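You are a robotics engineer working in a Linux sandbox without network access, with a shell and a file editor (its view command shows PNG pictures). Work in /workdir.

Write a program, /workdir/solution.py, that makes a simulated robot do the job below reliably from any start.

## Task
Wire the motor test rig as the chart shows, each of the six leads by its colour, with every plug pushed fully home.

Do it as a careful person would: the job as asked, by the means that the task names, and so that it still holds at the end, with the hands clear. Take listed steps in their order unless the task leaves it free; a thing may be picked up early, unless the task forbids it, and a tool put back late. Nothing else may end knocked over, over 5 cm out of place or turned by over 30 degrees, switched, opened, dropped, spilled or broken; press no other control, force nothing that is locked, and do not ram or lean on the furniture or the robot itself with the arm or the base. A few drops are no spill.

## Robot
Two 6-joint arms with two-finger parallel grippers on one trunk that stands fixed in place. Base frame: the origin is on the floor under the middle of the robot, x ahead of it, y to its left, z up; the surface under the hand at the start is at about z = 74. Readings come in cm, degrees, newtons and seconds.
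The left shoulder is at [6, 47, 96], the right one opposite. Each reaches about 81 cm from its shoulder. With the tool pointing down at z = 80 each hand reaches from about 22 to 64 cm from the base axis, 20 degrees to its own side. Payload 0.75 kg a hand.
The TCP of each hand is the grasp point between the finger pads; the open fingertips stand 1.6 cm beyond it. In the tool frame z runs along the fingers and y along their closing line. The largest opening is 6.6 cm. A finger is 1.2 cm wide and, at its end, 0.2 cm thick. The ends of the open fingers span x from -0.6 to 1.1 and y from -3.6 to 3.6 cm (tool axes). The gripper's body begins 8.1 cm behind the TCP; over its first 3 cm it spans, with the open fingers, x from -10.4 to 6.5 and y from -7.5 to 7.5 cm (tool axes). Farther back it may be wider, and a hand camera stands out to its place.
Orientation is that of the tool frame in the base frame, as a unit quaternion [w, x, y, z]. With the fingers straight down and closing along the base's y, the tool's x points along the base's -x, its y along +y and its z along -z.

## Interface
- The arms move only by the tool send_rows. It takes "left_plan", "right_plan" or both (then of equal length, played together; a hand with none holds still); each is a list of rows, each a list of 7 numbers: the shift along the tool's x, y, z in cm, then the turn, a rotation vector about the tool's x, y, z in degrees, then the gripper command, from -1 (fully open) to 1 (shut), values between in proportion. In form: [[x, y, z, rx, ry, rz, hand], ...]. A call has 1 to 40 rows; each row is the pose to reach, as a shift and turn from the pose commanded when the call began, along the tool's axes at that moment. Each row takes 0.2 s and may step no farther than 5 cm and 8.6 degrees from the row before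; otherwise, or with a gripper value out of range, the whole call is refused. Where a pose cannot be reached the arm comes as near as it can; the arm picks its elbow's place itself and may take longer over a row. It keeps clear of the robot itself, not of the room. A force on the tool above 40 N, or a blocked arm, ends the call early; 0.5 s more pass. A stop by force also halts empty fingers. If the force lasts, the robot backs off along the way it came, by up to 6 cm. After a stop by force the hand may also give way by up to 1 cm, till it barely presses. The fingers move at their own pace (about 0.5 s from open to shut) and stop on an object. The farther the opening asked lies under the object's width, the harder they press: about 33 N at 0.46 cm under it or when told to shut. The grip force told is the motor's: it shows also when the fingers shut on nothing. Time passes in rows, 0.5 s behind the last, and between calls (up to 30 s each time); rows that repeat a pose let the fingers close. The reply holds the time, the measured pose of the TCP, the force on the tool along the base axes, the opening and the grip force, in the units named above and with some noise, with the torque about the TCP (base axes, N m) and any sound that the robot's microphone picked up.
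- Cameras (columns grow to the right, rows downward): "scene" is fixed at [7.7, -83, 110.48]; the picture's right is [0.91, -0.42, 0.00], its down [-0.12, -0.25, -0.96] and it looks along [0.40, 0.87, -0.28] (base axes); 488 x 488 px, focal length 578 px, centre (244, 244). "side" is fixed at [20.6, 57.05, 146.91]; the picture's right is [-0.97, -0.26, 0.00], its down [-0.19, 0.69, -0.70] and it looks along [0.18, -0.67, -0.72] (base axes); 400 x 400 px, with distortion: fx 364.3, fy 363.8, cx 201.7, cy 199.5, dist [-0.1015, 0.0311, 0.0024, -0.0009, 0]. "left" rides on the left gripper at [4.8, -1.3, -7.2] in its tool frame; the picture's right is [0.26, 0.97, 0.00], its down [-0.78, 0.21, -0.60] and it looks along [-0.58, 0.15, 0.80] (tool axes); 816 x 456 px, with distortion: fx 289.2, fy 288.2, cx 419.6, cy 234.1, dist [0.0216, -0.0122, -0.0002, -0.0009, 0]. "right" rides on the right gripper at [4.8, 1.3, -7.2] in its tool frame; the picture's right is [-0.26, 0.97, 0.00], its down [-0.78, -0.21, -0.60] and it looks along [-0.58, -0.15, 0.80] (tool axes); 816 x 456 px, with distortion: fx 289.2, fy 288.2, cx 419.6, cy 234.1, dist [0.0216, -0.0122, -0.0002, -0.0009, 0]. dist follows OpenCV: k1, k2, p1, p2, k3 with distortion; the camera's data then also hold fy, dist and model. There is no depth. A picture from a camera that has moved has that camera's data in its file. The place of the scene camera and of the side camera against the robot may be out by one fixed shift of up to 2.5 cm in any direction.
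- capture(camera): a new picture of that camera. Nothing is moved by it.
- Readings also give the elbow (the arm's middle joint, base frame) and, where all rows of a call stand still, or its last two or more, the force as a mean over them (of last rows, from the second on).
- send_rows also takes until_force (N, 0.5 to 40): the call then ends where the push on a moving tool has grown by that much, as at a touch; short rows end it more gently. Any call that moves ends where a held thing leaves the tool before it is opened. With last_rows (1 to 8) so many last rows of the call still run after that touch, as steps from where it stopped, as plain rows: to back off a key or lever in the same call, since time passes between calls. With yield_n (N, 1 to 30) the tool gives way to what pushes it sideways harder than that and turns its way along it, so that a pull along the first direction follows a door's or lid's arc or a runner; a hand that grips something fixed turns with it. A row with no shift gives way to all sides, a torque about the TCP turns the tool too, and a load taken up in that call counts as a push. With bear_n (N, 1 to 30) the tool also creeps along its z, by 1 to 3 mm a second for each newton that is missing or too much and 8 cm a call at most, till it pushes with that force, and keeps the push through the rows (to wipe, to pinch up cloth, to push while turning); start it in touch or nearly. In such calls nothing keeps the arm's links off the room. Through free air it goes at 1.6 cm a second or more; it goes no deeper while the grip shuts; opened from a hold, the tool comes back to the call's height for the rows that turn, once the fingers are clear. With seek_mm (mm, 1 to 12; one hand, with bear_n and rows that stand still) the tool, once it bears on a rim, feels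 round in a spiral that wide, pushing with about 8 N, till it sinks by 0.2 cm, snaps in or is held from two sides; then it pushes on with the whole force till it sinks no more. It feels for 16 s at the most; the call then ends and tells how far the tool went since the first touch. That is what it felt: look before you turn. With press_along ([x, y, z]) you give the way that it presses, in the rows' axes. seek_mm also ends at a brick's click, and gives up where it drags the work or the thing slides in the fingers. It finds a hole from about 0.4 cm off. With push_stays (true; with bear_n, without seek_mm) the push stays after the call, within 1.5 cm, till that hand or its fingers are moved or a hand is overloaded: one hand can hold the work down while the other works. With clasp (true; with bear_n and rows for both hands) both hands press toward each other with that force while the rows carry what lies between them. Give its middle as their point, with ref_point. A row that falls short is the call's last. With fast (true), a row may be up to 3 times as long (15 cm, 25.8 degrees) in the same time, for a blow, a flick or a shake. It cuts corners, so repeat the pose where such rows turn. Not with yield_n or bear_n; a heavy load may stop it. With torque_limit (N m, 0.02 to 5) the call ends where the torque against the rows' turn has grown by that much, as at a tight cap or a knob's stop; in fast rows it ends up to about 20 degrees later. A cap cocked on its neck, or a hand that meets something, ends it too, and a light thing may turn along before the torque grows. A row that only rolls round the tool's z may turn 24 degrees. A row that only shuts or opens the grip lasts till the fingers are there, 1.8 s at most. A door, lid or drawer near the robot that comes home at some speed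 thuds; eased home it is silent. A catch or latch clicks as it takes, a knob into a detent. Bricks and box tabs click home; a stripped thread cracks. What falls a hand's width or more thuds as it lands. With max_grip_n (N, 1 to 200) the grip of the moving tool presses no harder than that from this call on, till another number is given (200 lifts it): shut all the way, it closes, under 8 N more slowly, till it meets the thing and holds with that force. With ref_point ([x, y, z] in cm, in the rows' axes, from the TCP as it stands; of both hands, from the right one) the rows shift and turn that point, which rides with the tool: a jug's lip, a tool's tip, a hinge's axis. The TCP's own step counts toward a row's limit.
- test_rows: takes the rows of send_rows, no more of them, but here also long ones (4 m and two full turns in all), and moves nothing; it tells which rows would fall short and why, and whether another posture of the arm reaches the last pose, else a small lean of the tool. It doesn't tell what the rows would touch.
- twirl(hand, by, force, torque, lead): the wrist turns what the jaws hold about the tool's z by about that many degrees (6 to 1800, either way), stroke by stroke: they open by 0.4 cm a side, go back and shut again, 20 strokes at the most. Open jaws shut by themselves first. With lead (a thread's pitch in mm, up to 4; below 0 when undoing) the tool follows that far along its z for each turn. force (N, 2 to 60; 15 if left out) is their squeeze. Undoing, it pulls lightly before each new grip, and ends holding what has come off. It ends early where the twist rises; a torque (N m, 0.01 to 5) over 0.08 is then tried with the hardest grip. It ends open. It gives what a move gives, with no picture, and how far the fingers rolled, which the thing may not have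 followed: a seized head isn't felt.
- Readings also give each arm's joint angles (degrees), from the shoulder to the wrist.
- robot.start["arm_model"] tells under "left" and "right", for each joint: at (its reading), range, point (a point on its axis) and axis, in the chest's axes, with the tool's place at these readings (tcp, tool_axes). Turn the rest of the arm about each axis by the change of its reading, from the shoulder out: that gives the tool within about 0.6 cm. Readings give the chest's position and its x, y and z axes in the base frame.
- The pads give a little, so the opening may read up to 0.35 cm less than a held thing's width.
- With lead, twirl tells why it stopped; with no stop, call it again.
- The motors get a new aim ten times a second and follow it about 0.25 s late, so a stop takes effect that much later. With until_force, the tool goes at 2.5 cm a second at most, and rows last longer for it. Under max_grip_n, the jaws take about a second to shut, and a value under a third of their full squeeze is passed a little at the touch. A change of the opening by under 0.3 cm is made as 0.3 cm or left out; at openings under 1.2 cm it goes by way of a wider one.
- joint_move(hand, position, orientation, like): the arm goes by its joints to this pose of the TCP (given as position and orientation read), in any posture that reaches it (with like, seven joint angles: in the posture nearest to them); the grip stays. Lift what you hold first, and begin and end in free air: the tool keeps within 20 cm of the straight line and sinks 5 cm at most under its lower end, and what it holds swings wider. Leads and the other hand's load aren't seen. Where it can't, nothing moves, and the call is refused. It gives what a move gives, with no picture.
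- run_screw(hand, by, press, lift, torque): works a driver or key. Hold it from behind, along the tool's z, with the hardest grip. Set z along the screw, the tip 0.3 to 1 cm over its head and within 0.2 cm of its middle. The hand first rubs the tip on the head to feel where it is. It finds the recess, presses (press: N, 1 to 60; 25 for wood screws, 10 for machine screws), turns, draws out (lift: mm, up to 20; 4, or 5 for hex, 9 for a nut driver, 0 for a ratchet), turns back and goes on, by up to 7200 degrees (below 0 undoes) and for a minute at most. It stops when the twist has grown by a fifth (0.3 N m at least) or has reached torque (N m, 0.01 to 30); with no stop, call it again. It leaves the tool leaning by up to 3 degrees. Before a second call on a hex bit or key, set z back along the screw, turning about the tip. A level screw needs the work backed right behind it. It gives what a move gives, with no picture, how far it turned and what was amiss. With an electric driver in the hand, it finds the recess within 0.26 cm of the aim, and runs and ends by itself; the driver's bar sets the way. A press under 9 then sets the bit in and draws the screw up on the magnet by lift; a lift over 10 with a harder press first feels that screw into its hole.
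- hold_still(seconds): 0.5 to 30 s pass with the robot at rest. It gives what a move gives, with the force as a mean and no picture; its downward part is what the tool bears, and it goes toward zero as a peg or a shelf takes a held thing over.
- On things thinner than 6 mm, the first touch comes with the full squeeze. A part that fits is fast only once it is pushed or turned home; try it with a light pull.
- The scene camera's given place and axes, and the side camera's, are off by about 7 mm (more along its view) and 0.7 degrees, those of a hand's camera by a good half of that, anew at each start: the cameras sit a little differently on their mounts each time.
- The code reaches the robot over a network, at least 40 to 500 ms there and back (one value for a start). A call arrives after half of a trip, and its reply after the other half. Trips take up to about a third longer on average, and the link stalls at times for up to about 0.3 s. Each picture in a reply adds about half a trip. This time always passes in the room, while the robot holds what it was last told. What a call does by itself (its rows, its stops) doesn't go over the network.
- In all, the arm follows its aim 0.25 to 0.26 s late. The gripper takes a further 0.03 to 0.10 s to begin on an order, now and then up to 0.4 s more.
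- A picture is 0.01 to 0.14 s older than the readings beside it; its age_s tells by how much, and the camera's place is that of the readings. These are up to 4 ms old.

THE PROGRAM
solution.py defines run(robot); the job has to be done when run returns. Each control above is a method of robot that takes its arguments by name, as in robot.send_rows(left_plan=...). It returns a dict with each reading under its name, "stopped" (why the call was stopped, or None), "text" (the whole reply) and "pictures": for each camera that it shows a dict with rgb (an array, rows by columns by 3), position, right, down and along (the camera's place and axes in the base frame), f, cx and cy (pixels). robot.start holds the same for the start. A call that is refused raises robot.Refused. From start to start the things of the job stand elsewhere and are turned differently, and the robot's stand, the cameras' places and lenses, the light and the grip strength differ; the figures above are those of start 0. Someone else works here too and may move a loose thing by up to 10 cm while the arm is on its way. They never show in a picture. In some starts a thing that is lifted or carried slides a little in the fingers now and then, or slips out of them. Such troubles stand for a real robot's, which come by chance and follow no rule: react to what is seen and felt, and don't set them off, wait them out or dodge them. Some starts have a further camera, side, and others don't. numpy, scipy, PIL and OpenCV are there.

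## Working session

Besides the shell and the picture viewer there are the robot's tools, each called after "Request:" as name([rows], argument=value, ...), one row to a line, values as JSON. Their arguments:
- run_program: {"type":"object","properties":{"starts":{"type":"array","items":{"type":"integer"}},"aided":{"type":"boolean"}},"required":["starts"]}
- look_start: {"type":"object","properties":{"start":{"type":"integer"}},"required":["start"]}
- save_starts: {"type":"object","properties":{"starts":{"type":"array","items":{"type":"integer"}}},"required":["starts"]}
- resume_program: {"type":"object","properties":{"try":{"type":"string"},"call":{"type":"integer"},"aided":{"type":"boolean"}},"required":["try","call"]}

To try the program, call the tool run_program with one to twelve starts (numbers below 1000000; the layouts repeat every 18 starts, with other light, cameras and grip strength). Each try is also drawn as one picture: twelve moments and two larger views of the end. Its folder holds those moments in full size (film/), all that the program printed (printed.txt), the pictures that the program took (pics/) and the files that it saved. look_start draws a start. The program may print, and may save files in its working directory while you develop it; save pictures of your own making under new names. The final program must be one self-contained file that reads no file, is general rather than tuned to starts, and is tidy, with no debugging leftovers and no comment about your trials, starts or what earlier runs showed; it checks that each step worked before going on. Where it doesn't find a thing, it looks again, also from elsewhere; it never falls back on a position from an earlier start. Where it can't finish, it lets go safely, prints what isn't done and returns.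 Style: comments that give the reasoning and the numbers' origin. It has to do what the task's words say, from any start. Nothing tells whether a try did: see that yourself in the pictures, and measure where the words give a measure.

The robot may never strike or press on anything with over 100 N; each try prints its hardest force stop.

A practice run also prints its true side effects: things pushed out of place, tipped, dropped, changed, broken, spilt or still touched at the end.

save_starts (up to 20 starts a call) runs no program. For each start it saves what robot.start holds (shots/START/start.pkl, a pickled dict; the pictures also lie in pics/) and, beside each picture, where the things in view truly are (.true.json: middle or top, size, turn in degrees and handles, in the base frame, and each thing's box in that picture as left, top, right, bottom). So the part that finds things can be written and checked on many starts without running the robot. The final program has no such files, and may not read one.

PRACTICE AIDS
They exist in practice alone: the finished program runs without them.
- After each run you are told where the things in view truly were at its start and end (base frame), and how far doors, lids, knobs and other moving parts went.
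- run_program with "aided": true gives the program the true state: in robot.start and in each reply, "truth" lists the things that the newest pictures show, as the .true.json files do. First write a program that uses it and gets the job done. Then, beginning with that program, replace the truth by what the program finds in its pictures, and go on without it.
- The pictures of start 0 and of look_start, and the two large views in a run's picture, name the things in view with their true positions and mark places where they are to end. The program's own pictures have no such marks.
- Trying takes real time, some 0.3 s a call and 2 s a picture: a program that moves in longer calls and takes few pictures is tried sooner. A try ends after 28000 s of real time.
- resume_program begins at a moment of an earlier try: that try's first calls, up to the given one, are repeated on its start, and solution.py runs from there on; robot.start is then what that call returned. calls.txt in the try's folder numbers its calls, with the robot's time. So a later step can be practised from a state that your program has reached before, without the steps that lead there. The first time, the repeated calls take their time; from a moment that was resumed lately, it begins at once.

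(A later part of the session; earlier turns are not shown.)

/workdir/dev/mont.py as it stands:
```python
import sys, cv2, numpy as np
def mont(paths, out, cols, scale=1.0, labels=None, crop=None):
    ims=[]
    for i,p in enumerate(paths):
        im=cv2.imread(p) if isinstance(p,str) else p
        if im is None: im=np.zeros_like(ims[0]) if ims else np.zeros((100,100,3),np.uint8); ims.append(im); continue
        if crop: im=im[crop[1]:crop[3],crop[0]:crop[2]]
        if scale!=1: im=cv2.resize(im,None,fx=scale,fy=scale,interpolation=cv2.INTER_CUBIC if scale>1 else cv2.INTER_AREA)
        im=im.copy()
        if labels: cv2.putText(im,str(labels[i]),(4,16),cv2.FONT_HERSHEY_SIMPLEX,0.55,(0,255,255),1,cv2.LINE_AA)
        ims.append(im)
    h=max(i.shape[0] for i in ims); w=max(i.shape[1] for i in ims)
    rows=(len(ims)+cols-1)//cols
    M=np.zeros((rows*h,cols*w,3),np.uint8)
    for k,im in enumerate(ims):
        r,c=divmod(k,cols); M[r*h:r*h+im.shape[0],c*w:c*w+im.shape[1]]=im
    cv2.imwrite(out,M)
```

```bash
cd /workdir/dev; cat lg.py; echo ------; cat off.py; echo ------; cat pv.py; echo -----; cat cl.py; ls /workdir/runs | tail -20; grep -h -A7 -B7 "FAILED pick" /workdir/runs/016_start39/log.txt | cut -c1-220 | head -60
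```

```text
"""lg.py run [from to]: compact log"""
import sys,re
L=open(f'/workdir/runs/{sys.argv[1]}/log.txt').read().replace('array(','').split('\n')
a,b=(int(sys.argv[2]),int(sys.argv[3])) if len(sys.argv)>3 else (0,9999)
out=[];cur=0
f=lambda l:[float(x) for x in re.findall(r'-?\d+\.?\d*(?:e-?\d+)?',l)]
line=''
for l in L:
    t=l.strip()
    if t.startswith('@'):
        cur=int(t.split()[1]); 
        if line: out.append(line)
        line=f'@{cur}' if a<=cur<=b else ''; continue
    if not a<=cur<=b: continue
    v=f(t)
    if t.startswith('refind'): line+=f' {t.split()[1]}{int(v[0])}'+''.join(f'({v[k]:.0f},{v[k+1]:.0f} {v[k+3]:.0f}°'+(f' r{v[k+4]:.0f}' if abs(v[k+4])>15 else '')+')' for k in range(1,len(v),5))
    elif '->' in t: line+=' | '+re.sub(r' t \d.*','',t.split('->')[1]).replace('back ','b').replace('open ','o').replace('risk ','r').replace(' b1.45','').replace(' r0.0 ',' ').replace(' o2.7','').replace('right ','R').replace('left ','L').replace('  ',' ').strip()+' |'
    elif t.startswith('hover'): line+=f' h{v[3]}'+(f'^{v[4]:.0f}' if abs(v[4])>6 else '')
    elif t.startswith('lower'): m=max(abs(v[1]-1.4),abs(v[2]),abs(v[3])); line+=f' d{m:.2f}' if m>0.2 else ''
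    elif t.startswith('shut'): line+=f' g{v[0]}'
    elif t.startswith('in hand again'): line+=f' AGAIN{v[0]}({v[2]},{v[4]},{v[6]})' if v[0]>last+0.05 else ''
    elif t.startswith('in hand all'): line+=f' a{v[0]}'
    elif t.startswith('in hand'): line+=f' i{v[0]}'; last=v[0]
    elif t.startswith('socket'): line+=f' s{v[0]}'
    elif t.startswith('aim'): line+=' A'
    elif t.startswith('stroke'): line+='.'
    elif t.startswith('press'): line+=f' {int(v[0])}:{v[1]}'+('*' if 'snap' in t else '')
    elif t.startswith('withdraw'): line+=' W'
    elif t.startswith('seated'): line+=f' {t.split()[1][:3]}{t.split()[2][0]}:{v[0]}/{v[2]}'
    elif t.startswith('MISS'): line+=' M' if max(map(abs,v[1:]))<4 else ' '+t
    else: line+=' '+t[:170]
out.append(line); print('\n'.join(o for o in out if o))
------
"""offline: state(run, checkpoint) -> bench, arms, views by call"""
from lib import *
import rec,types
def note(*a): print(*a)
import lib; lib.note=note
def state(run,cp,calls=()):
    d,L=rec.load(run); first=open(d+'/log.txt').readline().split(); base=int(first[1]) if first[0]=='@' else 0
    s=pickle.loads(pickle.load(open(d+'/states.pkl','rb'))[cp])
    link=Link(types.SimpleNamespace(start=L[0][2],n=0)); arms=[Arm(h,link) for h in ('left','right')]
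    for a,x in zip(arms,s['arms']): a.__dict__.update(x)
    b=Bench(arms,s['units']); b.loose={l:s['loose'][l.name] for l in LEADS}; b.plugged={SOCKETS[k] for k in s['plugged']}
    F=rec.picfiles(d); caps=[n for n,(name,_,_) in enumerate(L) if name=='capture']; F=F[-len(caps):]; V={}
    for n,f in zip(caps,F):
        if n+base in calls:
            h=L[n][1]['camera']; p=dict(L[n][2]['pictures'][h]); p['rgb']=cv2.imread(f)[...,::-1]
            last=next(r for name,_,r in L[n::-1] if 'left_position' in r)
            V[n+base]=arms[h=='right'].view(p,last[h+'_finger_gap'])
    return b,arms,V
------
"""pv.py run out cols scale calls... : montage of a run's captures by call number (a:b ranges), turned upright"""
import sys,cv2,glob,os,numpy as np
from mont import mont
from rec import picfiles,load
d,L=load(sys.argv[1]); F=picfiles(d); base=0
if os.path.exists(d+'/log.txt'):
    first=open(d+'/log.txt').readline().split()
    if first[0]=='@': base=int(first[1])
calls=[n+base for n,(name,_,_) in enumerate(L) if name=='capture']; F=F[-len(calls):] if base else F
want=set()
for a in sys.argv[5:]: want|=set(range(*map(int,a.split(':')))) if ':' in a else {int(a)}
sel=[(c,f) for c,f in zip(calls,F) if c in want]
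ims=[(255*(cv2.imread(f)[::-1,::-1]/255.)**0.7).astype(np.uint8) for c,f in sel]
mont(ims,f'/workdir/v/{sys.argv[2]}.png',int(sys.argv[3]),float(sys.argv[4]),labels=[f'{c} {os.path.basename(f)[4:9]}' for c,f in sel])
-----
"""cl.py run a b : list calls"""
import sys,numpy as np,os
from rec import load
np.set_printoptions(precision=2,suppress=True,linewidth=220)
d,L=load(sys.argv[1]); a,b=map(int,sys.argv[2:4]); base=0
first=open(d+'/log.txt').readline().split()
if first[0]=='@': base=int(first[1])
for n,(name,kw,r) in enumerate(L):
    n+=base
    if a<=n<=b:
        if name=='capture': print(n,'capture'); continue
        h='left' if 'left_plan' in kw or kw.get('hand')=='left' else 'right'
        rows=kw.get(h+'_plan',[[0]*7])
        print(n,name[:4],h[0],len(rows),np.array(rows[-1]),{k:v for k,v in kw.items() if 'plan' not in k} or '',r[h+'_position'],r[h+'_wrist_force'],r[h+'_finger_gap'],r[h+'_joint angles'] if len(sys.argv)>4 else '',str(r['stopped'] or '')[:150],r.get('heard') or '')
011_start0
011_start4
011_start6
012_start0
013_start0
014_start0
015_start18
015_start21
015_start22
015_start24
015_start27
015_start31
016_start20
016_start28
016_start33
016_start36
016_start39
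016_start42
016_start45
016_start49
  hover (0, 0, 0) 0.94 4 [-0.02 -0.06 -0.02 -3.81  3.06 -0.04] 215
    stroke [0.17 0.05 0.08] trim [0. 0. 0.]
    stroke [ 0.32 -0.    0.08] trim [-0.15 -0.04 -0.08]
    stroke [-0.07 -0.05  0.15] trim [-0.44 -0.04 -0.15]
    stroke [-0.26  0.22 -0.2 ] trim [-0.38  0.   -0.28]
    stroke [ 0.16 -0.21  0.22] trim [-0.15 -0.2  -0.1 ]
  shut 2.69 [-5.0, -6.4, 2.3]
  FAILED pick
@ 222 475 27
  refind green 1 [(array([40.87, -7.36, 74.43]), -82, 3)]
green -> driver left 20 back 1.45  open 2.3 risk 0.06  STAGE [37.34 -6.98] -64 t 379.9 call 225
  hover (0, 0, 0) 0.87 4 [ 0.02 -0.11 -0.08 -2.29  2.77  0.34] 228
    stroke [-0.    0.18 -0.11] trim [0. 0. 0.]
    stroke [-0.06  0.02 -0.06] trim [ 0.   -0.16  0.1 ]
    lower 0 [ 1.08  0.14  0.19  0.05 -0.23  0.73] [-6.9, 10.3, 2.7]  231
```

```bash
cd /workdir/dev; for r in 39 33 20 28; do echo == $r; grep -h -B9 "FAILED pick" /workdir/runs/016_start$r/log.txt | grep -v "^@\|refind" | cut -c1-200; done; python cl.py 016_start39 213 221 j | cut -c1-260
```

```text
== 39
green -> driver right 20 back 1.0  open 2.7 risk 0.0  STAGE [37.34 -6.98] -64 t 354.7 call 213
  hover (0, 0, 0) 0.94 4 [-0.02 -0.06 -0.02 -3.81  3.06 -0.04] 215
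    stroke [0.17 0.05 0.08] trim [0. 0. 0.]
    stroke [ 0.32 -0.    0.08] trim [-0.15 -0.04 -0.08]
    stroke [-0.07 -0.05  0.15] trim [-0.44 -0.04 -0.15]
    stroke [-0.26  0.22 -0.2 ] trim [-0.38  0.   -0.28]
    stroke [ 0.16 -0.21  0.22] trim [-0.15 -0.2  -0.1 ]
  shut 2.69 [-5.0, -6.4, 2.3]
  FAILED pick
== 33
green -> Y motor left 20 back 1.45  open 2.7 risk 0.0   t 319.8 call 213
  hover (0, 0, 0) 0.94 0 [ 0.13 -0.06 -0.05 -5.86  1.29  0.12] 215
    stroke [-0.2  -0.19 -0.  ] trim [0. 0. 0.]
    stroke [-0.03 -0.12 -0.13] trim [0.18 0.17 0.  ]
    stroke [-0.16 -0.22  0.21] trim [0.2  0.28 0.12]
    stroke [ 0.11  0.1  -0.04] trim [ 0.34  0.47 -0.07]
    stroke [ 0.15  0.19 -0.24] trim [ 0.25  0.38 -0.03]
  shut 2.68 [-2.3, 1.5, 2.5]
  FAILED pick
== 20
red -> X motor left 30 back 1.45  open 2.7 risk 0.0   t 245.7 call 151
  hover (0, 0, 0) 0.83 -1 [ 0.07 -0.    0.03 -0.03 -0.62  0.09] 153
    stroke [-0.01 -0.13 -0.22] trim [0. 0. 0.]
    stroke [ 0.05 -0.13 -0.12] trim [0.01 0.12 0.2 ]
    stroke [-0.25 -0.28  0.09] trim [-0.03  0.24  0.31]
    stroke [-0.19 -0.1   0.22] trim [0.19 0.49 0.22]
    stroke [ 0.15  0.27 -0.07] trim [0.36 0.58 0.02]
  shut 2.69 [-2.3, 2.9, 3.2]
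  FAILED pick
== 28
blue -> Z motor left 30 back 1.45  open 2.7 risk 0.0   t 113.9 call 71
  hover (0, 0, 0) 0.88 0 [ 0.06 -0.01 -0.03 -2.34  1.91 -0.09] 73
    stroke [-0.05  0.12  0.13] trim [0. 0. 0.]
    stroke [0.13 0.18 0.06] trim [ 0.05 -0.11 -0.11]
    stroke [-0.02  0.05 -0.13] trim [-0.07 -0.28 -0.17]
    stroke [ 0.01 -0.11  0.05] trim [-0.05 -0.32 -0.06]
    stroke [-0.13 -0.29  0.01] trim [-0.06 -0.22 -0.1 ]
  shut 2.68 [-0.1, -0.4, 1.7]
  FAILED pick
213 capture
214 send r 17 [ -1.68  -0.44   8.04   7.22 -27.14  83.28   0.01]  [40.86, -8.29, 79.57] [1.5, 1.4, 1.9] 3.29 [52.6, 57.6, 0.0, 49.3, -12.2, 89.0, 137.4]  
215 capture
216 send r 9 [ 0.71 -0.08  1.76  0.49  0.35  0.14  0.19]  [40.58, -8.4, 77.43] [-2.7, -3.2, 2.8] 2.69 [52.7, 59.5, 0.0, 49.7, -11.9, 87.2, 137.9]  
217 send r 9 [ 0.01 -0.06 -0.14  0.03 -0.03 -0.02  0.19]  [40.54, -8.39, 77.28] [-1.7, -2.8, 0.8] 2.69 [52.7, 60.0, 0.0, 49.1, -11.8, 87.7, 137.9]  
218 send r 9 [-0.04 -0.04 -0.26  0.06 -0.05 -0.03  0.19]  [40.5, -8.45, 77.67] [-5.9, -6.8, 1.6] 2.69 [52.7, 59.8, 0.0, 48.9, -11.8, 88.5, 138.0]  
219 send r 9 [ 0.15  0.05  0.   -0.01  0.01 -0.01  0.19]  [40.71, -8.1, 77.86] [1.0, 1.3, 2.3] 2.69 [52.7, 59.7, 0.0, 48.4, -11.8, 88.1, 137.9]  
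220 send r 9 [-0.09 -0.16  0.26 -0.05  0.04  0.05  0.19]  [40.35, -8.55, 77.44] [-5.0, -6.4, 2.3] 2.69 [52.8, 59.4, 0.0, 50.1, -11.8, 87.6, 137.9]  
221 send r 1 [ 0.   -0.    0.   -0.    0.    0.    0.19]  [40.33, -8.55, 77.36] [-5.7, -7.0, 1.8] 2.69 [52.8, 59.5, 0.0, 50.1, -11.8, 87.6, 137.9]  
```

```bash
cd /workdir/dev; for r in 39 33 49 45 20 28 36 42; do echo == $r; python lg.py 016_start$r | cut -c1-330; done 2>&1 | head -150
```

```text
== 39
 survey [True, True] [56.85 -9.89 73.9 ] [-1.12  0.27 -0.24  1.96  0.18  2.3 ] [ 1.05  0.33 -0.39 -2.13 -1.59  1.01]
@47 blue4(47,-1 1°)(47,-5 5°) | driver R40 | h0.81.. g1.58 i0.65 a0.65 s0.82 A..... 8:0.51 14:0.98* 0:0.97
@78 blue4(47,-1 14°) | Z motor L35 skew-12 o3.0 r0.01 | h0.79..... g1.6 i0.6 a0.59 s0.86 A.. 8:0.44 14:0.84* 0:0.87
@110 red4(51,4 -2°)(51,9 -2°) | X motor L30 | h0.83..... d0.30 g1.58 i0.69 a0.68 s0.87 A... 8:0.3 14:0.91* 0:0.91
@142 red3(51,4 -2°) | driver R40 skew24 o3.5 | h0.8. g1.6 i0.64 a0.64 s0.88 A.. 8:0.57 14:1.05* 0:1.05
@168 green1(48,20 19°)(46,25 19°) | Y motor L30 | h0.86.... g1.58 i0.66 a0.65 s0.84 A.. 8:0.42 14:1.01* 0:1.0
@193 green1(48,20 19°) | driver L20  STAGE [41.85 -8.96] -53 | h0.94. g1.58
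@209 green1(41,-7 -82°) | driver R20 b1.0  STAGE [37.34 -6.98] -64 | h0.94..... g2.69 FAILED pick
@222 green1(41,-7 -82°) | driver L20 o2.3 r0.06 STAGE [37.34 -6.98] -64 | h0.87.. d0.32 g1.6
@237 green1(36,-5 -89°) | driver L10 b5.1 o1.3 r0.01 covered STAGE [41.85 -8.96] -53 | h0.69^12... g0.29
@257 green1(40,-7 -87°) | driver R20 b1.0 skew-12 o3.0 r0.06 STAGE [44.85 -9.95] -48 | h0.91... g1.6
@273 green1(43,-8 -81°) | driver R25 b2.0 skew12 o2.6 r0.11 | h0.88^7..... d0.23 g1.6 i0.65 a0.65 s0.86 A... 8:0.53 14:0.95* 0:0.92
@301 yellow1(51,-11 -36°)(48,-16 -30°) | probe R30 o2.3 | h0.8... g1.18 i0.57 a0.56 s0.81 A.. 8:0.71 14:1.62* 0:1.61
@324 yellow1(51,-12 24°) | driver R30 o2.3 | h0.78. g1.18 i0.6 a0.58 s0.82 A.. 8:0.61 14:1.54* 0:1.53
@345 white1(41,-29 6°)(41,-23 6°) | jog unit R15 | h0.89. g1.58 i0.67 a0.63 s0.74 A.. 8:0.44 14:0.92* 0:0.89
@366 white1(40,-23 6°) | driver R10 b5.1 o1.3 covered STAGE [ 41.94 -27.96] 18 | h0.78..... g0.18
@383 white1(42,-26 29°) | driver R15 | h0.89... g1.58 i0.66 a0.68 s0.84 A... 8:0.54 14:1.01* 0:0.97
@408 black2(37,-33 28°)(40,-43 12°) | supply R10 b2.0 o2.3 | h0.84... g1.18 i0.68 a0.6 s0.98 A.. 8:0.5 14:0.95* 0:0.91
@433 black1(37,-32 76°) | driver R30 o2.3 | h0.74.. d0.44 g1.19 i0.72 a0.7 s0.88 A.. 8:0.64 14:1.12* 0:1.1
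@455 s0.9 blas:0.62/-0.04 s0.81 whij:0.86/-0.01 s0.83 yelp:0.96/0.01 s0.7 blad:0.83/-0.02 s0.63 whid:0.89/-0.05 s0.76 yeld:0.98/-0.05 s0.82 blud:0.94/-0.14 s0.9 gred:0.96/-0.04 s0.91 redd:0.97/-0.03 s0.63 bluZ:0.95/-0.05 s0.69 redX:0.92/0.01 s0.67 greY:0.89/0.01 OPEN [] t 803.3 call 481 real 980 cpu 40 
== 33
 survey [True, True] [ 56.89 -10.26  74.03] [-0.48 -0.16  0.19  1.97 -1.89 -0.8 ] [ 0.07  0.04 -0.13 -1.25 -0.49 -1.1 ]
@47 blue1(42,-10 -25°)(44,-4 -25°) | driver R10 b3.6 o1.7 STAGE [ 41.86 -15.19] -23 | h0.94. g0.57
@59 blue2(41,-15 -23°)(44,-4 -19°) | driver R35 | h0.86. d0.23 g1.59 i0.64 a0.63 s0.81 A.. 8:0.61 14:1.01* 0:0.98
@83 blue1(44,-4 -20°) | Z motor L35 r0.69 | h0.82.... g1.64 i0.62 a0.63 s0.88 A... 8:0.16 14:0.65 STOP 107 stopped in row 5 (left hand): the arm was blocked; the commanded pose is now the measured one 20:0.7 W A.. 8:0.28 STOP 112 stopped in row 5 (left hand): the force on the tool passed its limit at 40 N (the readings are from 
@128 red4(49,3 -8°)(49,9 -7°) | X motor L30 | h0.86. g1.59 i0.66 a0.66 s0.85 A... 8:0.47 14:0.94* 0:0.91
@156 red3(49,3 -26°) | driver L30  STAGE [47.91 -4.22] -29 | h0.86..... g1.59
@178 red5(47,-4 -51°) | driver R40 skew24 o3.5 | h0.82.. g1.61 i0.56 a0.58 s0.87 A.. 8:0.43 14:1.06* 0:1.03
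@210 green1(42,22 -19°)(41,17 -20°) | Y motor L20 | h0.94..... g2.68 FAILED pick
@222 green1(42,22 -19°)(41,17 -19°) | Y motor L20 b2.0 | h0.94..... g1.59 i0.65 a0.66 s0.85 A.... 8:0.43 14:1.03* 0:1.0
@250 green1(41,15 -63°) | driver L20  STAGE [38.89 -8.18] -60 | h0.94.. g1.59
@265 green1(38,-7 -75°) | driver R25 | h0.89.. g1.59 i0.68 a0.67 s0.85 A.. 8:0.33 14:0.97* 0:0.95
@289 yellow1(52,-14 -18°)(51,-10 -31°) | probe R30 o2.3 | h0.78. d0.24 g1.2 i0.58 a0.56 s0.75 A..... 8:0.57 14:1.55* 0:1.53
@313 yellow1(51,-11 20°) | driver R30 o2.3 | h0.8..... g1.2 i0.6 a0.59 s0.82 A.... 8:0.53 14:1.24 20:1.55* 0:1.49
@341 white1(49,-23 22°)(51,-28 22°) | driver R20 | h0.86..... g1.59 i0.59 a0.61 s0.85 A... 8:0.53 14:0.98* 0:0.93
@367 white1(52,-28 -11°) | jog unit R25 b1.0 r0.59 | h0.7. d0.27 g1.61 i0.54 a0.55 s0.71 A.... 8:0.34 14:0.75* 0:0.75
@390 black1(47,-42 24°)(44,-36 24°) | supply R15 o2.3 | h0.87.. g1.2 i0.6 a0.53 s0.96 A.... 8:0.51 14:0.92* 0:0.91
@414 black1(44,-36 35°) | driver R30 skew12 o2.6 | h0.69..... g1.2 i0.52 AGAIN0.65(0.09,0.15,-5.31) a0.63 s0.79 A... 8:0.55 14:0.84 20:1.15* 0:1.13
@441 s0.81 blas:0.59/-0.04 s0.8 whij:0.88/-0.06 s0.74 yelp:0.9/-0.01 s0.56 blad:0.5/0.08 s0.64 whid:0.82/0.04 s0.7 yeld:0.98/-0.02 s0.83 blud:0.96/-0.04 s0.85 gred:0.97/-0.02 s0.94 redd:0.98/-0.02 s0.7 bluZ:0.94/0.02 s0.68 redX:0.93/0.02 s0.7 greY:0.89/-0.03 OPEN [] t 713.8 call 467 real 962 cpu 41 
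== 49
 survey [True, True] [ 55.75 -10.04  73.34] [-0.19  0.74  0.05  0.42  1.6   0.1 ] [ 0.45  0.61  0.21 -1.18  1.04 -0.5 ]
@47 blue4(47,-0 -23°)(45,-5 -22°) | driver R35 | h0.79.. g1.6 i0.6 a0.61 s0.82 A.. 8:0.4 14:1.03* 0:1.02
@75 blue4(48,-0 8°) | Z motor L35 | h0.8.. g1.6 i0.57 a0.58 s0.78 A.. 8:0.03 STOP 101 stopped in row 5 (left hand): the force on the tool passed its limit at 40 N (the readings are from after the stop); the commanded pose is now the measured one 14:0.64*
@103 red1(37,9 27°)(40,4 27°) | X motor L30 r0.34 | h0.82.. d0.30 g1.6 i0.66 a0.66 s0.84 A..... 8:0.35 14:0.95* 0:0.92
@128 red1(40,4 -22°) | driver L10 b4.6 o1.3 covered STAGE [40.76 -2.03] -36 | h0.82..... g0.19
@145 red1(39,-1 -59°) | driver R35 skew24 o3.5 | M h0.85.. g1.6 i0.6 a0.63 s0.89 A.. 8:0.46 14:1.07* 0:1.07
@169 green1(48,22 32°)(50,17 34°) | Y motor L30 | h0.84. d0.27 g1.6 i0.66 a0.65 s0.87 A.. 8:0.44 14:0.91* 0:0.97
@191 green1(50,18 16°) | driver L20 r0.15 STAGE [36.25 -7.03] -64 | h0.92... d0.77 g2.62 FAILED pick
@203 green1(50,18 16°) | driver L30 b1.0  STAGE [36.25 -7.03] -64 | h0.89.. d0.78 g2.58 FAILED pick
@215 green1(50,18 16°) | driver L20 b2.0  STAGE [36.25 -7.03] -64 | h0.93. d0.23 g1.6
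@230 green2(36,-6 -86°) | driver R25 | M h0.91... g1.6 i0.66 a0.67 s0.88 A.. 8:0.25 14:1.06* 0:1.01
@257 yellow2(49,-10 -2°)(48,-15 -3°) | driver R30 o2.3 | h0.76.. g1.19 i0.5 a0.51 s0.85 A.. 8:0.79 14:1.56* 0:1.57
@281 yellow1(48,-15 6°) | probe R30 o2.3 | h0.76. g1.19 i0.52 a0.51 s0.88 A.... 8:0.66 14:1.62* 0:1.6
@304 white1(48,-31 16°)(46,-26 15°) | jog unit R15 | h0.84.. g1.6 i0.62 a0.64 s0.8 A. 8:0.72 14:0.9* 0:0.88
@325 white1(46,-26 17°) | driver R10 b4.6 o1.3 covered STAGE [ 46.74 -21.04] 22 | h0.71.. g0.24
@339 white1(46,-21 34°) | driver R20 | h0.84. g1.6 i0.51 a0.55 s0.79 A..... 8:0.53 14:0.96* 0:1.02
@364 black1(44,-42 29°)(41,-37 29°) | supply R15 o2.3 | h0.81... g1.19 i0.55 a0.48 s0.97 A... 8:0.45 14:0.97* 0:0.97
@388 black1(41,-37 44°) | driver R30 o2.3 | M h0.66.. g1.19 i0.63 a0.54 s0.8 A.... 8:0.61 14:1.09* 0:1.05
@412 s0.81 blas:0.54/0.01 s0.73 whij:0.85/-0.04 s0.79 yelp:0.94/-0.0 s0.56 blad:0.59/0.01 s0.73 whid:0.88/-0.05 s0.65 yeld:0.97/-0.03 s0.81 blud:0.96/-0.05 s0.84 gred:0.96/-0.03 s0.9 redd:0.97/-0.01 s0.63 bluZ:0.93/-0.07 s0.66 redX:0.9/-0.05 s0.68 greY:0.84/-0.04 OPEN [] t 759.2 call 438 real 935 cpu 44 
== 45
 survey [True, True] [ 56.51 -15.32  73.97] [-0.03 -0.1   0.05  0.74 -0.85  4.12] [-0.54 -0.28  0.41  0.74  0.07  0.74]
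@47 blue3(50,-7 20°)(52,-12 19°) | driver R30 | h0.84... g1.57 i0.67 a0.66 s0.84 A... 8:0.42 14:0.88* 0:0.88
@75 blue1(50,-7 3°) | Z motor R40  STAGE [50.67 5.72] 24 | h0.82.... g1.57
@94 blue1(41,-2 33° r83) | Z motor R10 b6.1 o1.3 covered STAGE [40.17 6.8 ] 43 | h0.44 FAILED pick
@101 blue6(49,5 34°) | Z motor L35 skew-12 o3.0 | h0.82.. g1.6 i0.57 a0.59 s0.86 A.... 8:0.47 14:0.98* 0:0.97
@137 red4(42,3 6°)(42,-3 2°) | X motor L30 | h0.85.. d0.26 g1.6 i0.66 a0.66 s0.88 A... 8:0.41 14:0.92* 0:0.89
@166 red6(43,-3 -53°) | driver R30 skew12 o3.0 | h0.75.. d0.24 g1.6 i0.66 a0.67 s0.88 A.. 8:0.32 14:0.85* 0:0.93
@199 green1(41,12 25°)(39,17 25°) | Y motor L30 | h0.85.. g1.57 i0.5 AGAIN0.65(0.14,0.08,-0.62) a0.64 s0.85 A.. 8:0.42 14:0.95* 0:0.95
@222 green1(44,9 -48°) | driver L20 b3.6 o1.7 covered STAGE [46.06 -8.24] -39 | h0.84... g0.63
@241 green1(45,-8 -53°) | driver R30 | h0.82^7. d0.37 g1.6 i0.64 a0.65 s0.87 A.... 8:0.45 14:0.79* 0:0.91
@267 yellow1(45,-25 5°)(44,-20 6°) | driver R30 o2.3 | h0.8. d0.28 g1.18 i0.54 a0.54 s0.85 A.... 8:0.8 14:1.49* 0:1.49
@290 yellow1(46,-26 -37°) | probe R30 o2.3 | h0.79. d0.31 g1.18 i0.56 a0.54 s0.76 A.. 8:0.63 14:1.46* 0:1.49
@311 white1(50,-38 26°)(47,-33 25°) | jog unit R20 | h0.84.. g1.57 i0.59 a0.65 s0.81 A.. 8:0.61 14:0.97* 0:0.96
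@333 white1(50,-31 39°) | driver R10 b6.1 o1.3 covered STAGE [ 50.42 -26.27] 19 | h0.79.. g0.23
@349 white1(49,-26 38°) | driver R30 skew12 o3.0 | h0.79..... g1.6 i0.56 a0.59 s0.84 A..... 8:0.42 14:0.92* 0:0.92
@378 black1(38,-38 -1°)(38,-44 -1°) | driver R30 skew-24 o3.1 | h0.89..... g1.18 i0.69 a0.67 s0.85 A... 8:0.5 14:1.0* 0:1.0
@404 black1(39,-44 -68°) | supply R25 o2.3 | h0.7.. d0.27 g1.18 M i0.62 a0.56 s0.97 A..... 8:0.54 14:1.05* 0:1.03
@429 s0.88 blas:0.74/0.02 s0.77 whij:0.87/0.0 s0.79 yelp:0.97/-0.05 s0.58 blad:0.79/-0.02 s0.69 whid:0.89/-0.02 s0.71 yeld:0.96/-0.04 s0.88 blud:0.96/-0.05 s0.88 gred:0.97/-0.03 s0.9 redd:0.96/-0.05 s0.69 bluZ:0.97/0.01 s0.67 redX:0.95/0.03 s0.69 greY:0.91/-0.04 OPEN [] t 748.6 call 455 real 923 cpu 43 
== 20
 survey [True, True] [ 56.8  -14.86  74.26] [-1.23 -0.63  0.45  2.68  0.02 -1.23] [-0.07 -0.18 -0.21  0.58 -0.59 -4.99]
@47 blue5(50,-7 -14°)(52,-2 -14°) | driver R30 | h0.83..... d0.24 g1.58 i0.68 a0.68 s0.87 A.... 8:0.46 14:0.77 20:0.82 STOP 81 stopped in row 5 (right hand): the arm was blocked; the commanded pose is now the measured one 26:0.82 STOP 82 stopped in row 4 (right hand): the force on the tool passed its limit at 40 N (the readings 
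@106 blue4(52,-2 16°) | Z motor L40 skew-24 o3.5 | h0.79..... g1.6 i0.54 a0.58 s0.81 A..... 8:0.42 14:0.89* 0:0.87
@141 red5(51,8 3°)(51,3 2°) | X motor L30 | h0.83..... g2.69 FAILED pick
@160 red5(51,8 3°)(51,3 2°) | X motor L35 b2.0 | h0.81..... g1.58 i0.58 a0.57 s0.78 A.... 8:0.43 14:0.86* 0:0.88
@196 red4(51,3 -10°) | driver R35 skew24 o3.5 | h0.62..... g1.6 M STOP 216 stopped in row 3 (right hand): the force on the tool passed its limit at 40 N (the readings are from after the stop); the commanded pose is now the measured one MISS 216 [  1.99  17.24 -20.47  -7.6   -3.53  -7.01] i0.5 a0.52 s0.86 A... 8:0.05 14:0.3 0:0.2
@240 green1(40,8 -7°)(41,14 -8°) | Y motor L30 | h0.82.. d0.34 g1.58 i0.65 a0.64 s0.85 A..... 8:0.42 14:0.88* 0:0.89
@266 green1(41,8 -50°) | driver L20 covered STAGE [37.28 -9.89] -62 | h0.87... g1.58
@283 green1(36,-8 -92°) | driver R30 | h0.86.. g1.58 i0.66 a0.66 s0.86 A.. 8:0.42 14:0.95* 0:0.98
@307 yellow1(46,-21 9°)(44,-16 13°) | probe R30 o2.3 | h0.76..... d0.34 g1.18 i0.58 a0.54 s0.74 A.... 8:0.82 14:1.5* 0:1.51
@334 yellow1(44,-15 33°) | driver R20 o2.3 | h0.82.... g1.18 i0.61 a0.58 s0.78 A. 8:0.82 14:1.5* 0:1.48
@357 white1(42,-35 -28°)(46,-30 -37°) | jog unit R25 | h0.8... g1.58 M i0.58 M a0.59 s0.8 A... 8:0.48 14:0.96* 0:0.95
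@381 white2(47,-25 27° r-88). d0.63 topple right 10 1.0 [-0.26 -0.13 -0.1   0.33 -0.39 -0.24]
@389 white1(45,-23 49°) | driver R20 | h0.82... g1.58 i0.59 a0.57 s0.82 A... 8:0.5 14:0.97* 0:0.95
@414 black1(50,-49 13°)(49,-43 13°) | supply R20 o2.3 | M h0.71... g1.18 i0.53 a0.45 s0.97 A..... 8:0.34 14:0.89* 0:0.88
@440 black1(49,-43 10°) | driver R15 o2.3 | h0.83..... g1.18 i0.71 a0.68 s0.89 A.. 8:0.33 14:0.84* 0:0.87
@465 s0.78 blas:0.63/-0.02 s0.73 whij:0.84/-0.01 s0.76 yelp:0.95/-0.11 s0.49 blad:0.74/-0.06 s0.64 whid:0.9/0.01 s0.64 yeld:0.96/-0.03 s0.85 blud:0.96/-0.08 s0.83 gred:0.97/-0.02 s0.88 redd:0.96/-0.05 s0.7 bluZ:0.96/-0.09 s0.71 redX:0.92/-0.01 s0.71 greY:0.91/-0.11 OPEN [] t 804.0 call 491 real 1012 cpu 40 
== 28
 survey [True, True] [51.19  5.2  74.11] [-0.92 -0.4   0.22  1.96  1.27  1.31] [-1.49 -0.43  0.04  4.59  1.41  2.31]
@47 blue1(41,8 17°)(39,14 17°) | driver L30 | h0.85.. g1.57 i0.66 a0.66 s0.76 A.. 8:0.3 14:0.92* 0:0.9
@69 blue1(39,14 25°) | Z motor L30 | h0.88..... g2.68 FAILED pick
@80 blue1(39,14 25°) | Z motor L30 b1.0 | h0.88. g1.57 i0.68 a0.67 s0.84 A.. 8:0.52 14:0.9* 0:0.88
@102 red1(44,25 -33°)(41,20 -33°) | X motor L15 | h0.97... g1.57 i0.48 AGAIN0.75(0.13,0.15,-0.25) a0.75 s0.8 A... 8:0.46 14:0.95* 0:0.9
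@126 red1(41,20 -30°) | driver L10 b4.6 o1.3 covered STAGE [40.68 15.19] -25 | h0.81. g0.23
@139 red1(40,15 -37°) | driver L20 b2.0 | h0.88... g1.57 i0.64 a0.65 s0.84 A.. 8:0.48 14:0.96* 0:0.93
@163 green1(44,36 -31°)(41,32 -31°) | Y motor L15 | h0.98.. g1.57 i0.75 a0.75 s0.85 A. 8:0.51 14:0.96* 0:0.94
@184 green1(40,32 -18°) | driver L30 skew24 o3.5 | h0.92..... g1.6 i0.53 AGAIN0.64(0.24,0.19,-3.07) a0.65 s0.74 A.. 8:0.39 14:0.72 20:0.93* 0:0.88
@210 yellow3(41,4 13°) | driver L30 o2.3 | h0.8... g1.19 i0.57 a0.56 s0.8 A.... 8:0.91 14:1.5* 0:1.45
@239 yellow2(43,-2 1°) | probe R30 o2.3 | h0.79... g1.19 i0.55 a0.55 s0.81 A.. 8:0.7 14:1.48* 0:1.51
@265 white1(39,-14 14°)(37,-9 14°) | jog unit R30 | h0.78.. g1.57 i0.42 a0.48 s0.8 A... 8:0.41 14:0.82* 0:0.82
@288 white1(38,-8 49°) | driver R10 b3.6 o1.7 covered STAGE [43.69 -4.81] 22 | h0.83. g0.55
@301 white1(43,-5 31°) | driver R30 | h0.83. g1.57 i0.45 a0.52 s0.85 A... 8:0.47 14:0.84* 0:0.89
@324 black1(42,-31 -27°)(45,-26 -28°) | supply R30 o2.3 | h0.7.. d0.26 g1.19 i0.45 AGAIN0.6(0.1,0.09,-5.46) a0.56 s0.93 A.. 8:0.58 14:0.95 20:1.09 26:1.2* 0:1.2
@348 black1(45,-26 -20°) | driver R30 o2.3 | h0.7. g1.19 i0.64 a0.62 s0.89 A... 8:0.52 14:1.05* 0:1.07
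@370 s0.8 blas:0.67/-0.02 s0.78 whij:0.83/-0.0 s0.79 yelp:0.96/-0.01 s0.73 blad:0.72/-0.05 s0.62 whid:0.88/-0.06 s0.82 yeld:0.95/-0.02 s0.59 blud:0.97/-0.02 s0.72 gred:0.95/-0.01 s0.6 redd:0.98/-0.02 s0.63 bluZ:0.93/0.02 s0.67 redX:0.93/0.02 s0.69 greY:0.92/0.02 OPEN [] t 595.8 call 396 real 791 cpu 34 
== 36
 survey [True, True] [51.71 -4.26 74.06] [ 0.4   0.36 -0.31 -3.58  1.63 -4.53] [ 2.41  0.42 -0.61 -3.95 -2.32 -3.61]
@47 blue4(46,1 34°)(43,5 27°) | Z motor L30 | h0.77..... g1.56 i0.68 a0.67 s0.82 A... 8:0.45 14:0.96* 0:0.93
@79 blue2(49,2 30°) | driver R30 | h0.83..... g1.56 i0.64 a0.64 s0.9 A.. 8:0.55 14:0.98* 0:0.94
@107 red1(40,17 -12°)(39,12 -12°) | X motor L30 | h0.87.. g1.56 i0.68 a0.67 s0.85 A.. 8:0.41 14:0.78 20:0.97* 0:0.9
@131 red1(39,12 -12°) | driver L10 b4.1 o1.3 covered STAGE [40.88 15.57] -9 | h0.77. g0.17
@144 red1(42,14 -29°) | driver L35 b2.0 skew12 o2.6 r0.07 | h0.87. g1.6 i0.61 a0.6 s0.79 A.. 8:0.24 14:0.7 20:0.96* 0:0.9
@167 green1(43,28 -4°)(43,22 -4°) | Y motor L20 | h0.93... g1.56 i0.73 a0.72 s0.85 A.... 8:0.56 14:0.95* 0:0.95
@192 green1(43,22 -7°) | driver L30 b2.0 r0.02 | h0.79..... g1.56 i0.63 a0.63 s0.75 A.... 8:0.22 14:1.01* 0:0.93
@219 yellow2(45,-6 -64°)(38,-11 -79°) | probe R30 o2.3 r0.08 | h0.85.... g1.19 i0.49 a0.5 s0.83 A..... 8:0.64 14:1.52* 0:1.53
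@249 yellow2(50,-6 -64°) NO WAY yellow
@257 white1(44,-20 -35°)(41,-24 -35°) | jog unit R30 | h0.85.. g1.56 i0.55 M a0.54 s0.78 A.. 8:0.41 14:0.86* 0:0.92
@279 white1(45,-20 12°) | driver R25 r0.03 covered | h0.81.. g1.56 i0.51 a0.52 s0.79 A.. 8:0.44 14:0.76* 0:0.86
@302 black1(44,-39 -16°)(45,-33 -16°) | driver R30 o2.3 | h0.7.. g1.19 i0.58 a0.52 s0.77 A... 8:0.5 14:1.03* 0:1.02
@325 black1(44,-38 -51°) | supply R20 o2.3 | h0.8.... g1.19 i0.55 a0.51 s0.97 A..... 8:0.49 14:1.02* 0:1.0
@352 yellow2(50,-6 -63°) NO WAY yellow
@360 s0.86 blas:0.66/0.01 s0.82 whij:0.89/-0.01 s0.82 yelp:0.96/-0.12 s0.64 blad:0.78/0.02 s0.72 whid:0.92/-0.02 s0.75 yeld:0.07/-0.82 s0.83 blud:0.97/0.01 s0.74 gred:0.95/0.03 s0.64 redd:0.97/-0.02 s0.65 bluZ:0.94/0.0 s0.69 redX:0.94/0.04 s0.69 greY:0.92/-0.02 OPEN [('yellow', 'driver')] t 631.4 call 386 real 885 cpu 35 
== 42
 survey [True, True] [ 51.33 -20.14  73.97] [-0.27  0.14 -0.36  1.24  0.25 -0.37] [ 0.15  0.26 -0.35 -0.9   0.81  0.11]
@47 blue1(46,-12 2°)(46,-17 2°) | driver R30 | h0.81..... g2.68 FAILED pick
@58 blue1(46,-12 2°)(46,-17 2°) | Z motor R35 | h0.79... d0.22 g1.6 i0.65 a0.66 s0.85 A.. 8:0.5 14:0.95* 0:1.05
@82 blue1(46,-17 -20°) | driver R30 b2.0 | h0.82. g1.6 i0.61 a0.61 s0.86 A... 8:0.37 14:0.75 20:1.0* 0:0.95
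@105 red5(46,1 -19°)(44,-4 -18°) | X motor L30 r0.01 | h0.82..... g1.6 i0.67 a0.68 s0.84 A.. 8:0.44 14:0.88* 0:0.92
@139 red4(44,-4 -17°) | driver R25 b1.0 | h0.81..... g2.7 FAILED pick
@157 red1(44,-4 -15°) | driver R10 b6.6 o1.3 covered STAGE [45.37 -9.12] -19 | h0.79... g0.27
@173 red1(44,-9 -22°) | driver R25 o2.3 | h0.8^8. d0.24 g1.6 i0.71 a0.71 s0.85 A..... 8:0.49 14:0.98* 0:0.96
@199 green1(47,17 -24°)(45,12 -24°) | Y motor L25 | h0.89..... g2.7 FAILED pick
@211 green1(45,12 -24°)(47,17 -24°) | Y motor L25 b2.0 | h0.83..... g1.6 i0.63 a0.63 s0.84 A... 8:0.58 14:0.99* 0:0.98
@238 green1(45,12 13°) | driver R45 skew24 o3.5 | h0.76.. g1.6 i0.55 a0.59 s0.85 A.. 8:0.42 14:0.92* 0:1.02
@261 yellow1(43,-23 5°)(44,-28 5°) | driver R30 o2.3 | h0.75.... g1.2 i0.62 a0.61 s0.89 A..... 8:0.77 14:1.56* 0:1.54
@288 yellow1(44,-28 -4°) | probe R20 o2.3 | h0.85..... g1.2 i0.68 a0.67 s0.82 A.. 8:0.66 14:1.46* 0:1.47
@313 white1(45,-33 -172° r-90)(45,-38 -15° r58)
@315 black1(41,-49 -29°)(46,-45 -28°) | driver R30 o2.3 | h0.76..... g1.2 i0.69 a0.7 s0.9 A. 8:0.62 14:1.11* 0:1.14
@339 black1(41,-48 -49°) | supply R20 o2.3 | h0.84. d0.27 g1.2 i0.6 a0.55 s0.98 A..... 8:0.54 14:1.02* 0:1.0
@363 white2(45,-32 15°)(45,-36 -16°) | driver R15 o2.3 r0.03 | h0.68..... g1.6 i0.73 a0.72 s0.83 A.... 8:0.47 14:0.97* 0:0.95
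```

```bash
cd /workdir/dev; python lg.py 016_start33 83 83 | sed 's/stopped in row//g; s/(the readings are from after the stop); the commanded pose is now the measured one//g'; echo; python lg.py 016_start20 47 47 | sed 's/stopped in row//g'; echo;  python lg.py 016_start20 196 196; python cl.py 016_start20 212 219 j | cut -c1-250; echo; python cl.py 016_start20 78 84 j | cut -c1-250; python lg.py 016_start42 392 999 | cut -c1-600
```

```text
@83 blue1(44,-4 -20°) | Z motor L35 r0.69 | h0.82.... g1.64 i0.62 a0.63 s0.88 A... 8:0.16 14:0.65 STOP 107  5 (left hand): the arm was blocked; the commanded pose is now the measured one 20:0.7 W A.. 8:0.28 STOP 112  5 (left hand): the force on the tool passed its limit at 40 N  14:0.48 W i0.54 a0.55 s0.8 A.. 8:0.39 14:0.82 20:0.99* 0:0.99

@47 blue5(50,-7 -14°)(52,-2 -14°) | driver R30 | h0.83..... d0.24 g1.58 i0.68 a0.68 s0.87 A.... 8:0.46 14:0.77 20:0.82 STOP 81  5 (right hand): the arm was blocked; the commanded pose is now the measured one 26:0.82 STOP 82  4 (right hand): the force on the tool passed its limit at 40 N (the readings are from after the stop); the commanded pose is now the measured one W W A... 8:0.32 14:0.59 0:0.57 W i0.59 a0.57 s0.86 A... 8:0.36 14:0.78 20:0.93* 0:0.92

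@196 red4(51,3 -10°) | driver R35 skew24 o3.5 | h0.62..... g1.6 M STOP 216 stopped in row 3 (right hand): the force on the tool passed its limit at 40 N (the readings are from after the stop); the commanded pose is now the measured one MISS 216 [  1.99  17.24 -20.47  -7.6   -3.53  -7.01] i0.5 a0.52 s0.86 A... 8:0.05 14:0.3 0:0.28 W A..... 8:0.07 14:0.64* 0:0.64
212 send r 9 [ 0.11 -0.    0.09 -0.    0.   -0.   -0.06]  [50.79, 2.4, 77.56] [-3.2, -5.3, 3.8] 3.47 [54.3, 62.8, 0.0, 47.8, -32.0, 45.8, 62.7]  
213 send r 5 [ 0.94 -0.19  1.31 -0.02  0.01 -0.02 -0.06]  [50.75, 2.35, 76.03] [-3.2, -3.5, 1.4] 3.47 [54.3, 64.4, 0.0, 47.8, -32.9, 44.4, 63.8]  
214 send r 1 [ 0.  0.  0. -0. -0. -0.  1.]  [50.8, 2.34, 76.0] [-6.2, -9.7, 4.6] 1.6 [54.3, 64.5, 0.0, 47.6, -33.1, 44.4, 63.8]  
215 send r 2 [-5.17  0.79 -6.36 -1.04 -1.52  0.59  1.  ]  [50.44, 1.99, 78.78] [14.2, 21.2, -12.3] 1.58 [54.5, 61.3, 0.0, 47.9, -31.1, 48.8, 60.5]  
216 send r 5 [ 6.45 -7.74 -4.52  9.11 14.57 12.28  1.  ]  [48.88, 0.26, 76.61] [-5.8, -6.6, 3.0] 1.58 [54.5, 60.6, 0.0, 52.4, -29.4, 49.8, 61.5] stopped in row 3 (right hand): the force on the tool passed its limit at 40 N (the readings are from afte
217 send r 2 [-3.87  0.06 -6.38 -1.1  -0.92  1.04  1.  ]  [48.76, 0.24, 82.01] [6.8, 10.7, -4.8] 1.58 [54.6, 54.4, 0.0, 53.8, -27.8, 53.3, 59.5]  
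218 send r 5 [ 5.38 -5.9  -1.87  4.8   9.75 11.57  1.  ]  [44.02, -6.07, 81.61] [6.1, 9.1, -3.5] 1.58 [53.1, 43.1, 0.0, 73.7, -21.5, 53.3, 68.9]  
219 capture

78 send r 5 [-2.94 -1.88  0.7   0.63 -1.54  1.76  1.  ]  [54.58, -13.37, 79.75] [-17.8, -5.5, 2.4] 1.58 [40.9, 45.8, 0.0, 75.1, -29.5, 40.1, 64.1]  
79 send r 5 [-2.06 -1.47  0.46  0.5  -1.21  1.3   1.  ]  [54.89, -13.29, 79.73] [-23.7, -5.3, 2.9] 1.58 [40.8, 46.4, 0.0, 74.2, -29.5, 40.4, 64.1]  
80 send r 5 [-1.75 -1.53  0.3   0.56 -1.21  1.26  1.  ]  [54.94, -13.27, 79.71] [-33.7, -6.3, 3.0] 1.58 [40.7, 46.5, 0.0, 74.0, -29.4, 40.4, 64.0]  
81 send r 5 [-1.09  0.1  -0.27 -0.93 -1.39  0.11  1.  ]  [54.94, -13.32, 79.71] [-3.3, -1.3, 5.1] 1.58 [40.7, 46.4, 0.0, 74.1, -29.5, 40.5, 64.1] stopped in row 5 (right hand): the arm was blocked; the commanded pose is now the measured one 
82 send r 4 [ 1.44  0.05 -1.98 -0.98 -0.99  0.17  1.  ]  [54.25, -13.43, 79.87] [-8.8, -7.4, 2.0] 1.58 [41.1, 44.4, 0.0, 78.5, -32.8, 36.8, 67.2] stopped in row 4 (right hand): the force on the tool passed its limit at 40 N (the readings are from aft
83 send r 4 [ 2.17  0.17 -2.28  0.26  0.73  0.69  1.  ]  [51.72, -13.52, 79.64] [7.0, 7.1, -3.1] 1.58 [43.0, 42.1, 0.0, 82.9, -33.5, 37.5, 70.5]  
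84 send r 9 [-1.85 -0.13  2.44  0.93  1.09  0.    1.  ]  [54.26, -13.26, 79.75] [-8.9, -6.7, 4.1] 1.58 [41.3, 45.4, 0.0, 76.1, -30.5, 39.6, 65.7]  
@392 white1(48,-37 -21° r-30) | jog unit R20 b1.0 r0.02 | h0.65... g1.6 M M i0.41 AGAIN0.54(0.02,-0.35,13.78) awkward 26.56110162665715 [  2.19  22.18 122.93  -9.03   6.04  10.5 ] True STOP 408 stopped in row 6 (right hand): the force on the tool passed its limit at 49 N (the readings are from after the stop); the commanded pose is now the measured one M FAILED insert
@410 white1(47,-41 -16°) | jog unit R10 b7.6 o1.3 r0.27 covered STAGE [ 43.74 -44.11] -26 | h0.57. d0.23 g0.29
@423 white1(44,-44 -29°) | jog unit R15 | h0.88^8.. g1.6 i0.66 a0.63 s0.78 A..... 8:0.23 14:0.44 0:0.5 W A.. 8:0.13 14:0.39 0:0.43 W i0.34 AGAIN0.78(-0.29,0.22,-13.25) awkward 18.252044255781392 [  1.68  29.81 102.61   0.26  42.31   0.89] False M FAILED insert
@466 white1(45,-44 -27°) | jog unit R15 | h0.68^19... g1.6 MISS 481 [ 0.1   0.04 -0.18  9.86  0.55 -9.21] i0.5 awkward 27.757501992771424 [   2.14   22.92  125.65 -112.66    0.88  114.02] True MISS 483 [ -0.04  -0.31  -0.19  13.9    0.06 -14.3 ] FAILED insert
@488 white1(46,-44 -25°) | jog unit R20 b2.0 | h0.75^22.. g1.6 MISS 502 [  -0.57   -2.59    0.79  125.59   -0.75 -126.17] i0.51 awkward 28.829163075639077 [   2.59   22.94  128.04 -160.72    5.09  163.24] True MISS 504 [ -0.03  -3.07   0.21  38.48   5.02 -39.02] M M FAILED insert
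@508 MISS 509 [ 0.04 -1.54  0.1   0.58  4.3  -0.83] M white1(45,-45 -26°) | jog unit R20 | MISS 512 [-0.23 -2.02  1.06  4.79  3.23 -5.33] h0.74^22 M... g1.6 M MISS 521 [-0.55 -2.23  0.    1.13  5.4  -1.29] MISS 523 [ -0.66  -2.33   0.62  33.06   4.81 -33.52] i0.49 awkward 27.295053918666675 [  2.35  22.56 124.6  -27.99   2.68  30.12] True MISS 525 [-0.25 -2.58  0.29  6.46  4.47 -6.96] M M FAILED insert
@529 M M white1(45,-45 -26°) | jog unit R15 | M h0.69^22 M..... g1.6 M MISS 544 [-0.32 -2.06 -0.11  0.74  5.47 -0.89] MISS 546 [ -0.25  -2.44   0.57  69.52   4.26 -69.52] i0.47 awkward 27.889549961141213 [   2.27   22.89  125.94 -142.21    1.77  143.64] True MISS 548 [ -0.27  -2.78   0.35  10.6    4.68 -10.9 ] M M FAILED insert
@552 MISS 553 [-0.19 -1.41  0.18  0.67  4.27 -1.1 ] MISS 554 [-0.45  0.05 -0.3  -0.81  4.03  0.28] s0.89 blas:0.51/-0.01 M s0.78 whij:0.15/-0.4 M s0.75 yelp:0.84/-0.08 MISS 560 [-0.19 -0.29 -0.34  0.02  4.19 -0.34] s0.69 blad:0.79/-0.0 M s0.74 whid:0.92/-0.04 M s0.67 yeld:0.97/-0.03 M s0.86 blud:0.95/-0.06 M s0.8 gred:0.94/-0.01 M s0.89 redd:0.93/-0.05 M s0.71 bluZ:0.95/-0.0 MISS 574 [-0.88  0.58 -2.95 -0.03  4.75 -0.06] s0.68 redX:0.92/0.02 s0.68 greY:0.94/0.03 OPEN [('white', 'jog unit')] t 935.8 call 579 real 1307 cpu 42 
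```

```bash
cd /workdir/dev; python pv.py 016_start20 a 3 0.62 196:223; grep -A12 "^@ 196" /workdir/runs/016_start20/log.txt | cut -c1-200
```

```text
@ 196 400 24
  refind red 4 [(array([51.34,  2.61, 74.79]), -10, 1)]
red -> driver right 35 back 1.45 skew24 open 3.5 risk 0.0   t 326.3 call 204
  hover (0, 0, 0) 0.62 0 [ 0.1   0.06  0.01 -1.51 -0.33 -0.4 ] 207
    stroke [-0.36  0.09  0.26] trim [0. 0. 0.]
    stroke [-0.24  0.12  0.22] trim [ 0.32 -0.08 -0.23]
    stroke [ 0.17 -0.04 -0.08] trim [ 0.54 -0.19 -0.43]
    stroke [-0.15 -0.    0.04] trim [ 0.39 -0.15 -0.36]
    stroke [-0.08  0.15  0.02] trim [ 0.53 -0.15 -0.4 ]
    lower 0 [ 1.3   0.11 -0.02 -0.2  -0.84  0.56] [-3.2, -3.5, 1.4]  213
  shut 1.6 [-6.2, -9.7, 4.6]
  MISS 215 [ 0.15  2.9  -0.19 -0.59 -0.49  0.68]
  STOP 216 stopped in row 3 (right hand): the force on the tool passed its limit at 40 N (the readings are from after the stop); the commanded pose is now the measured one
```

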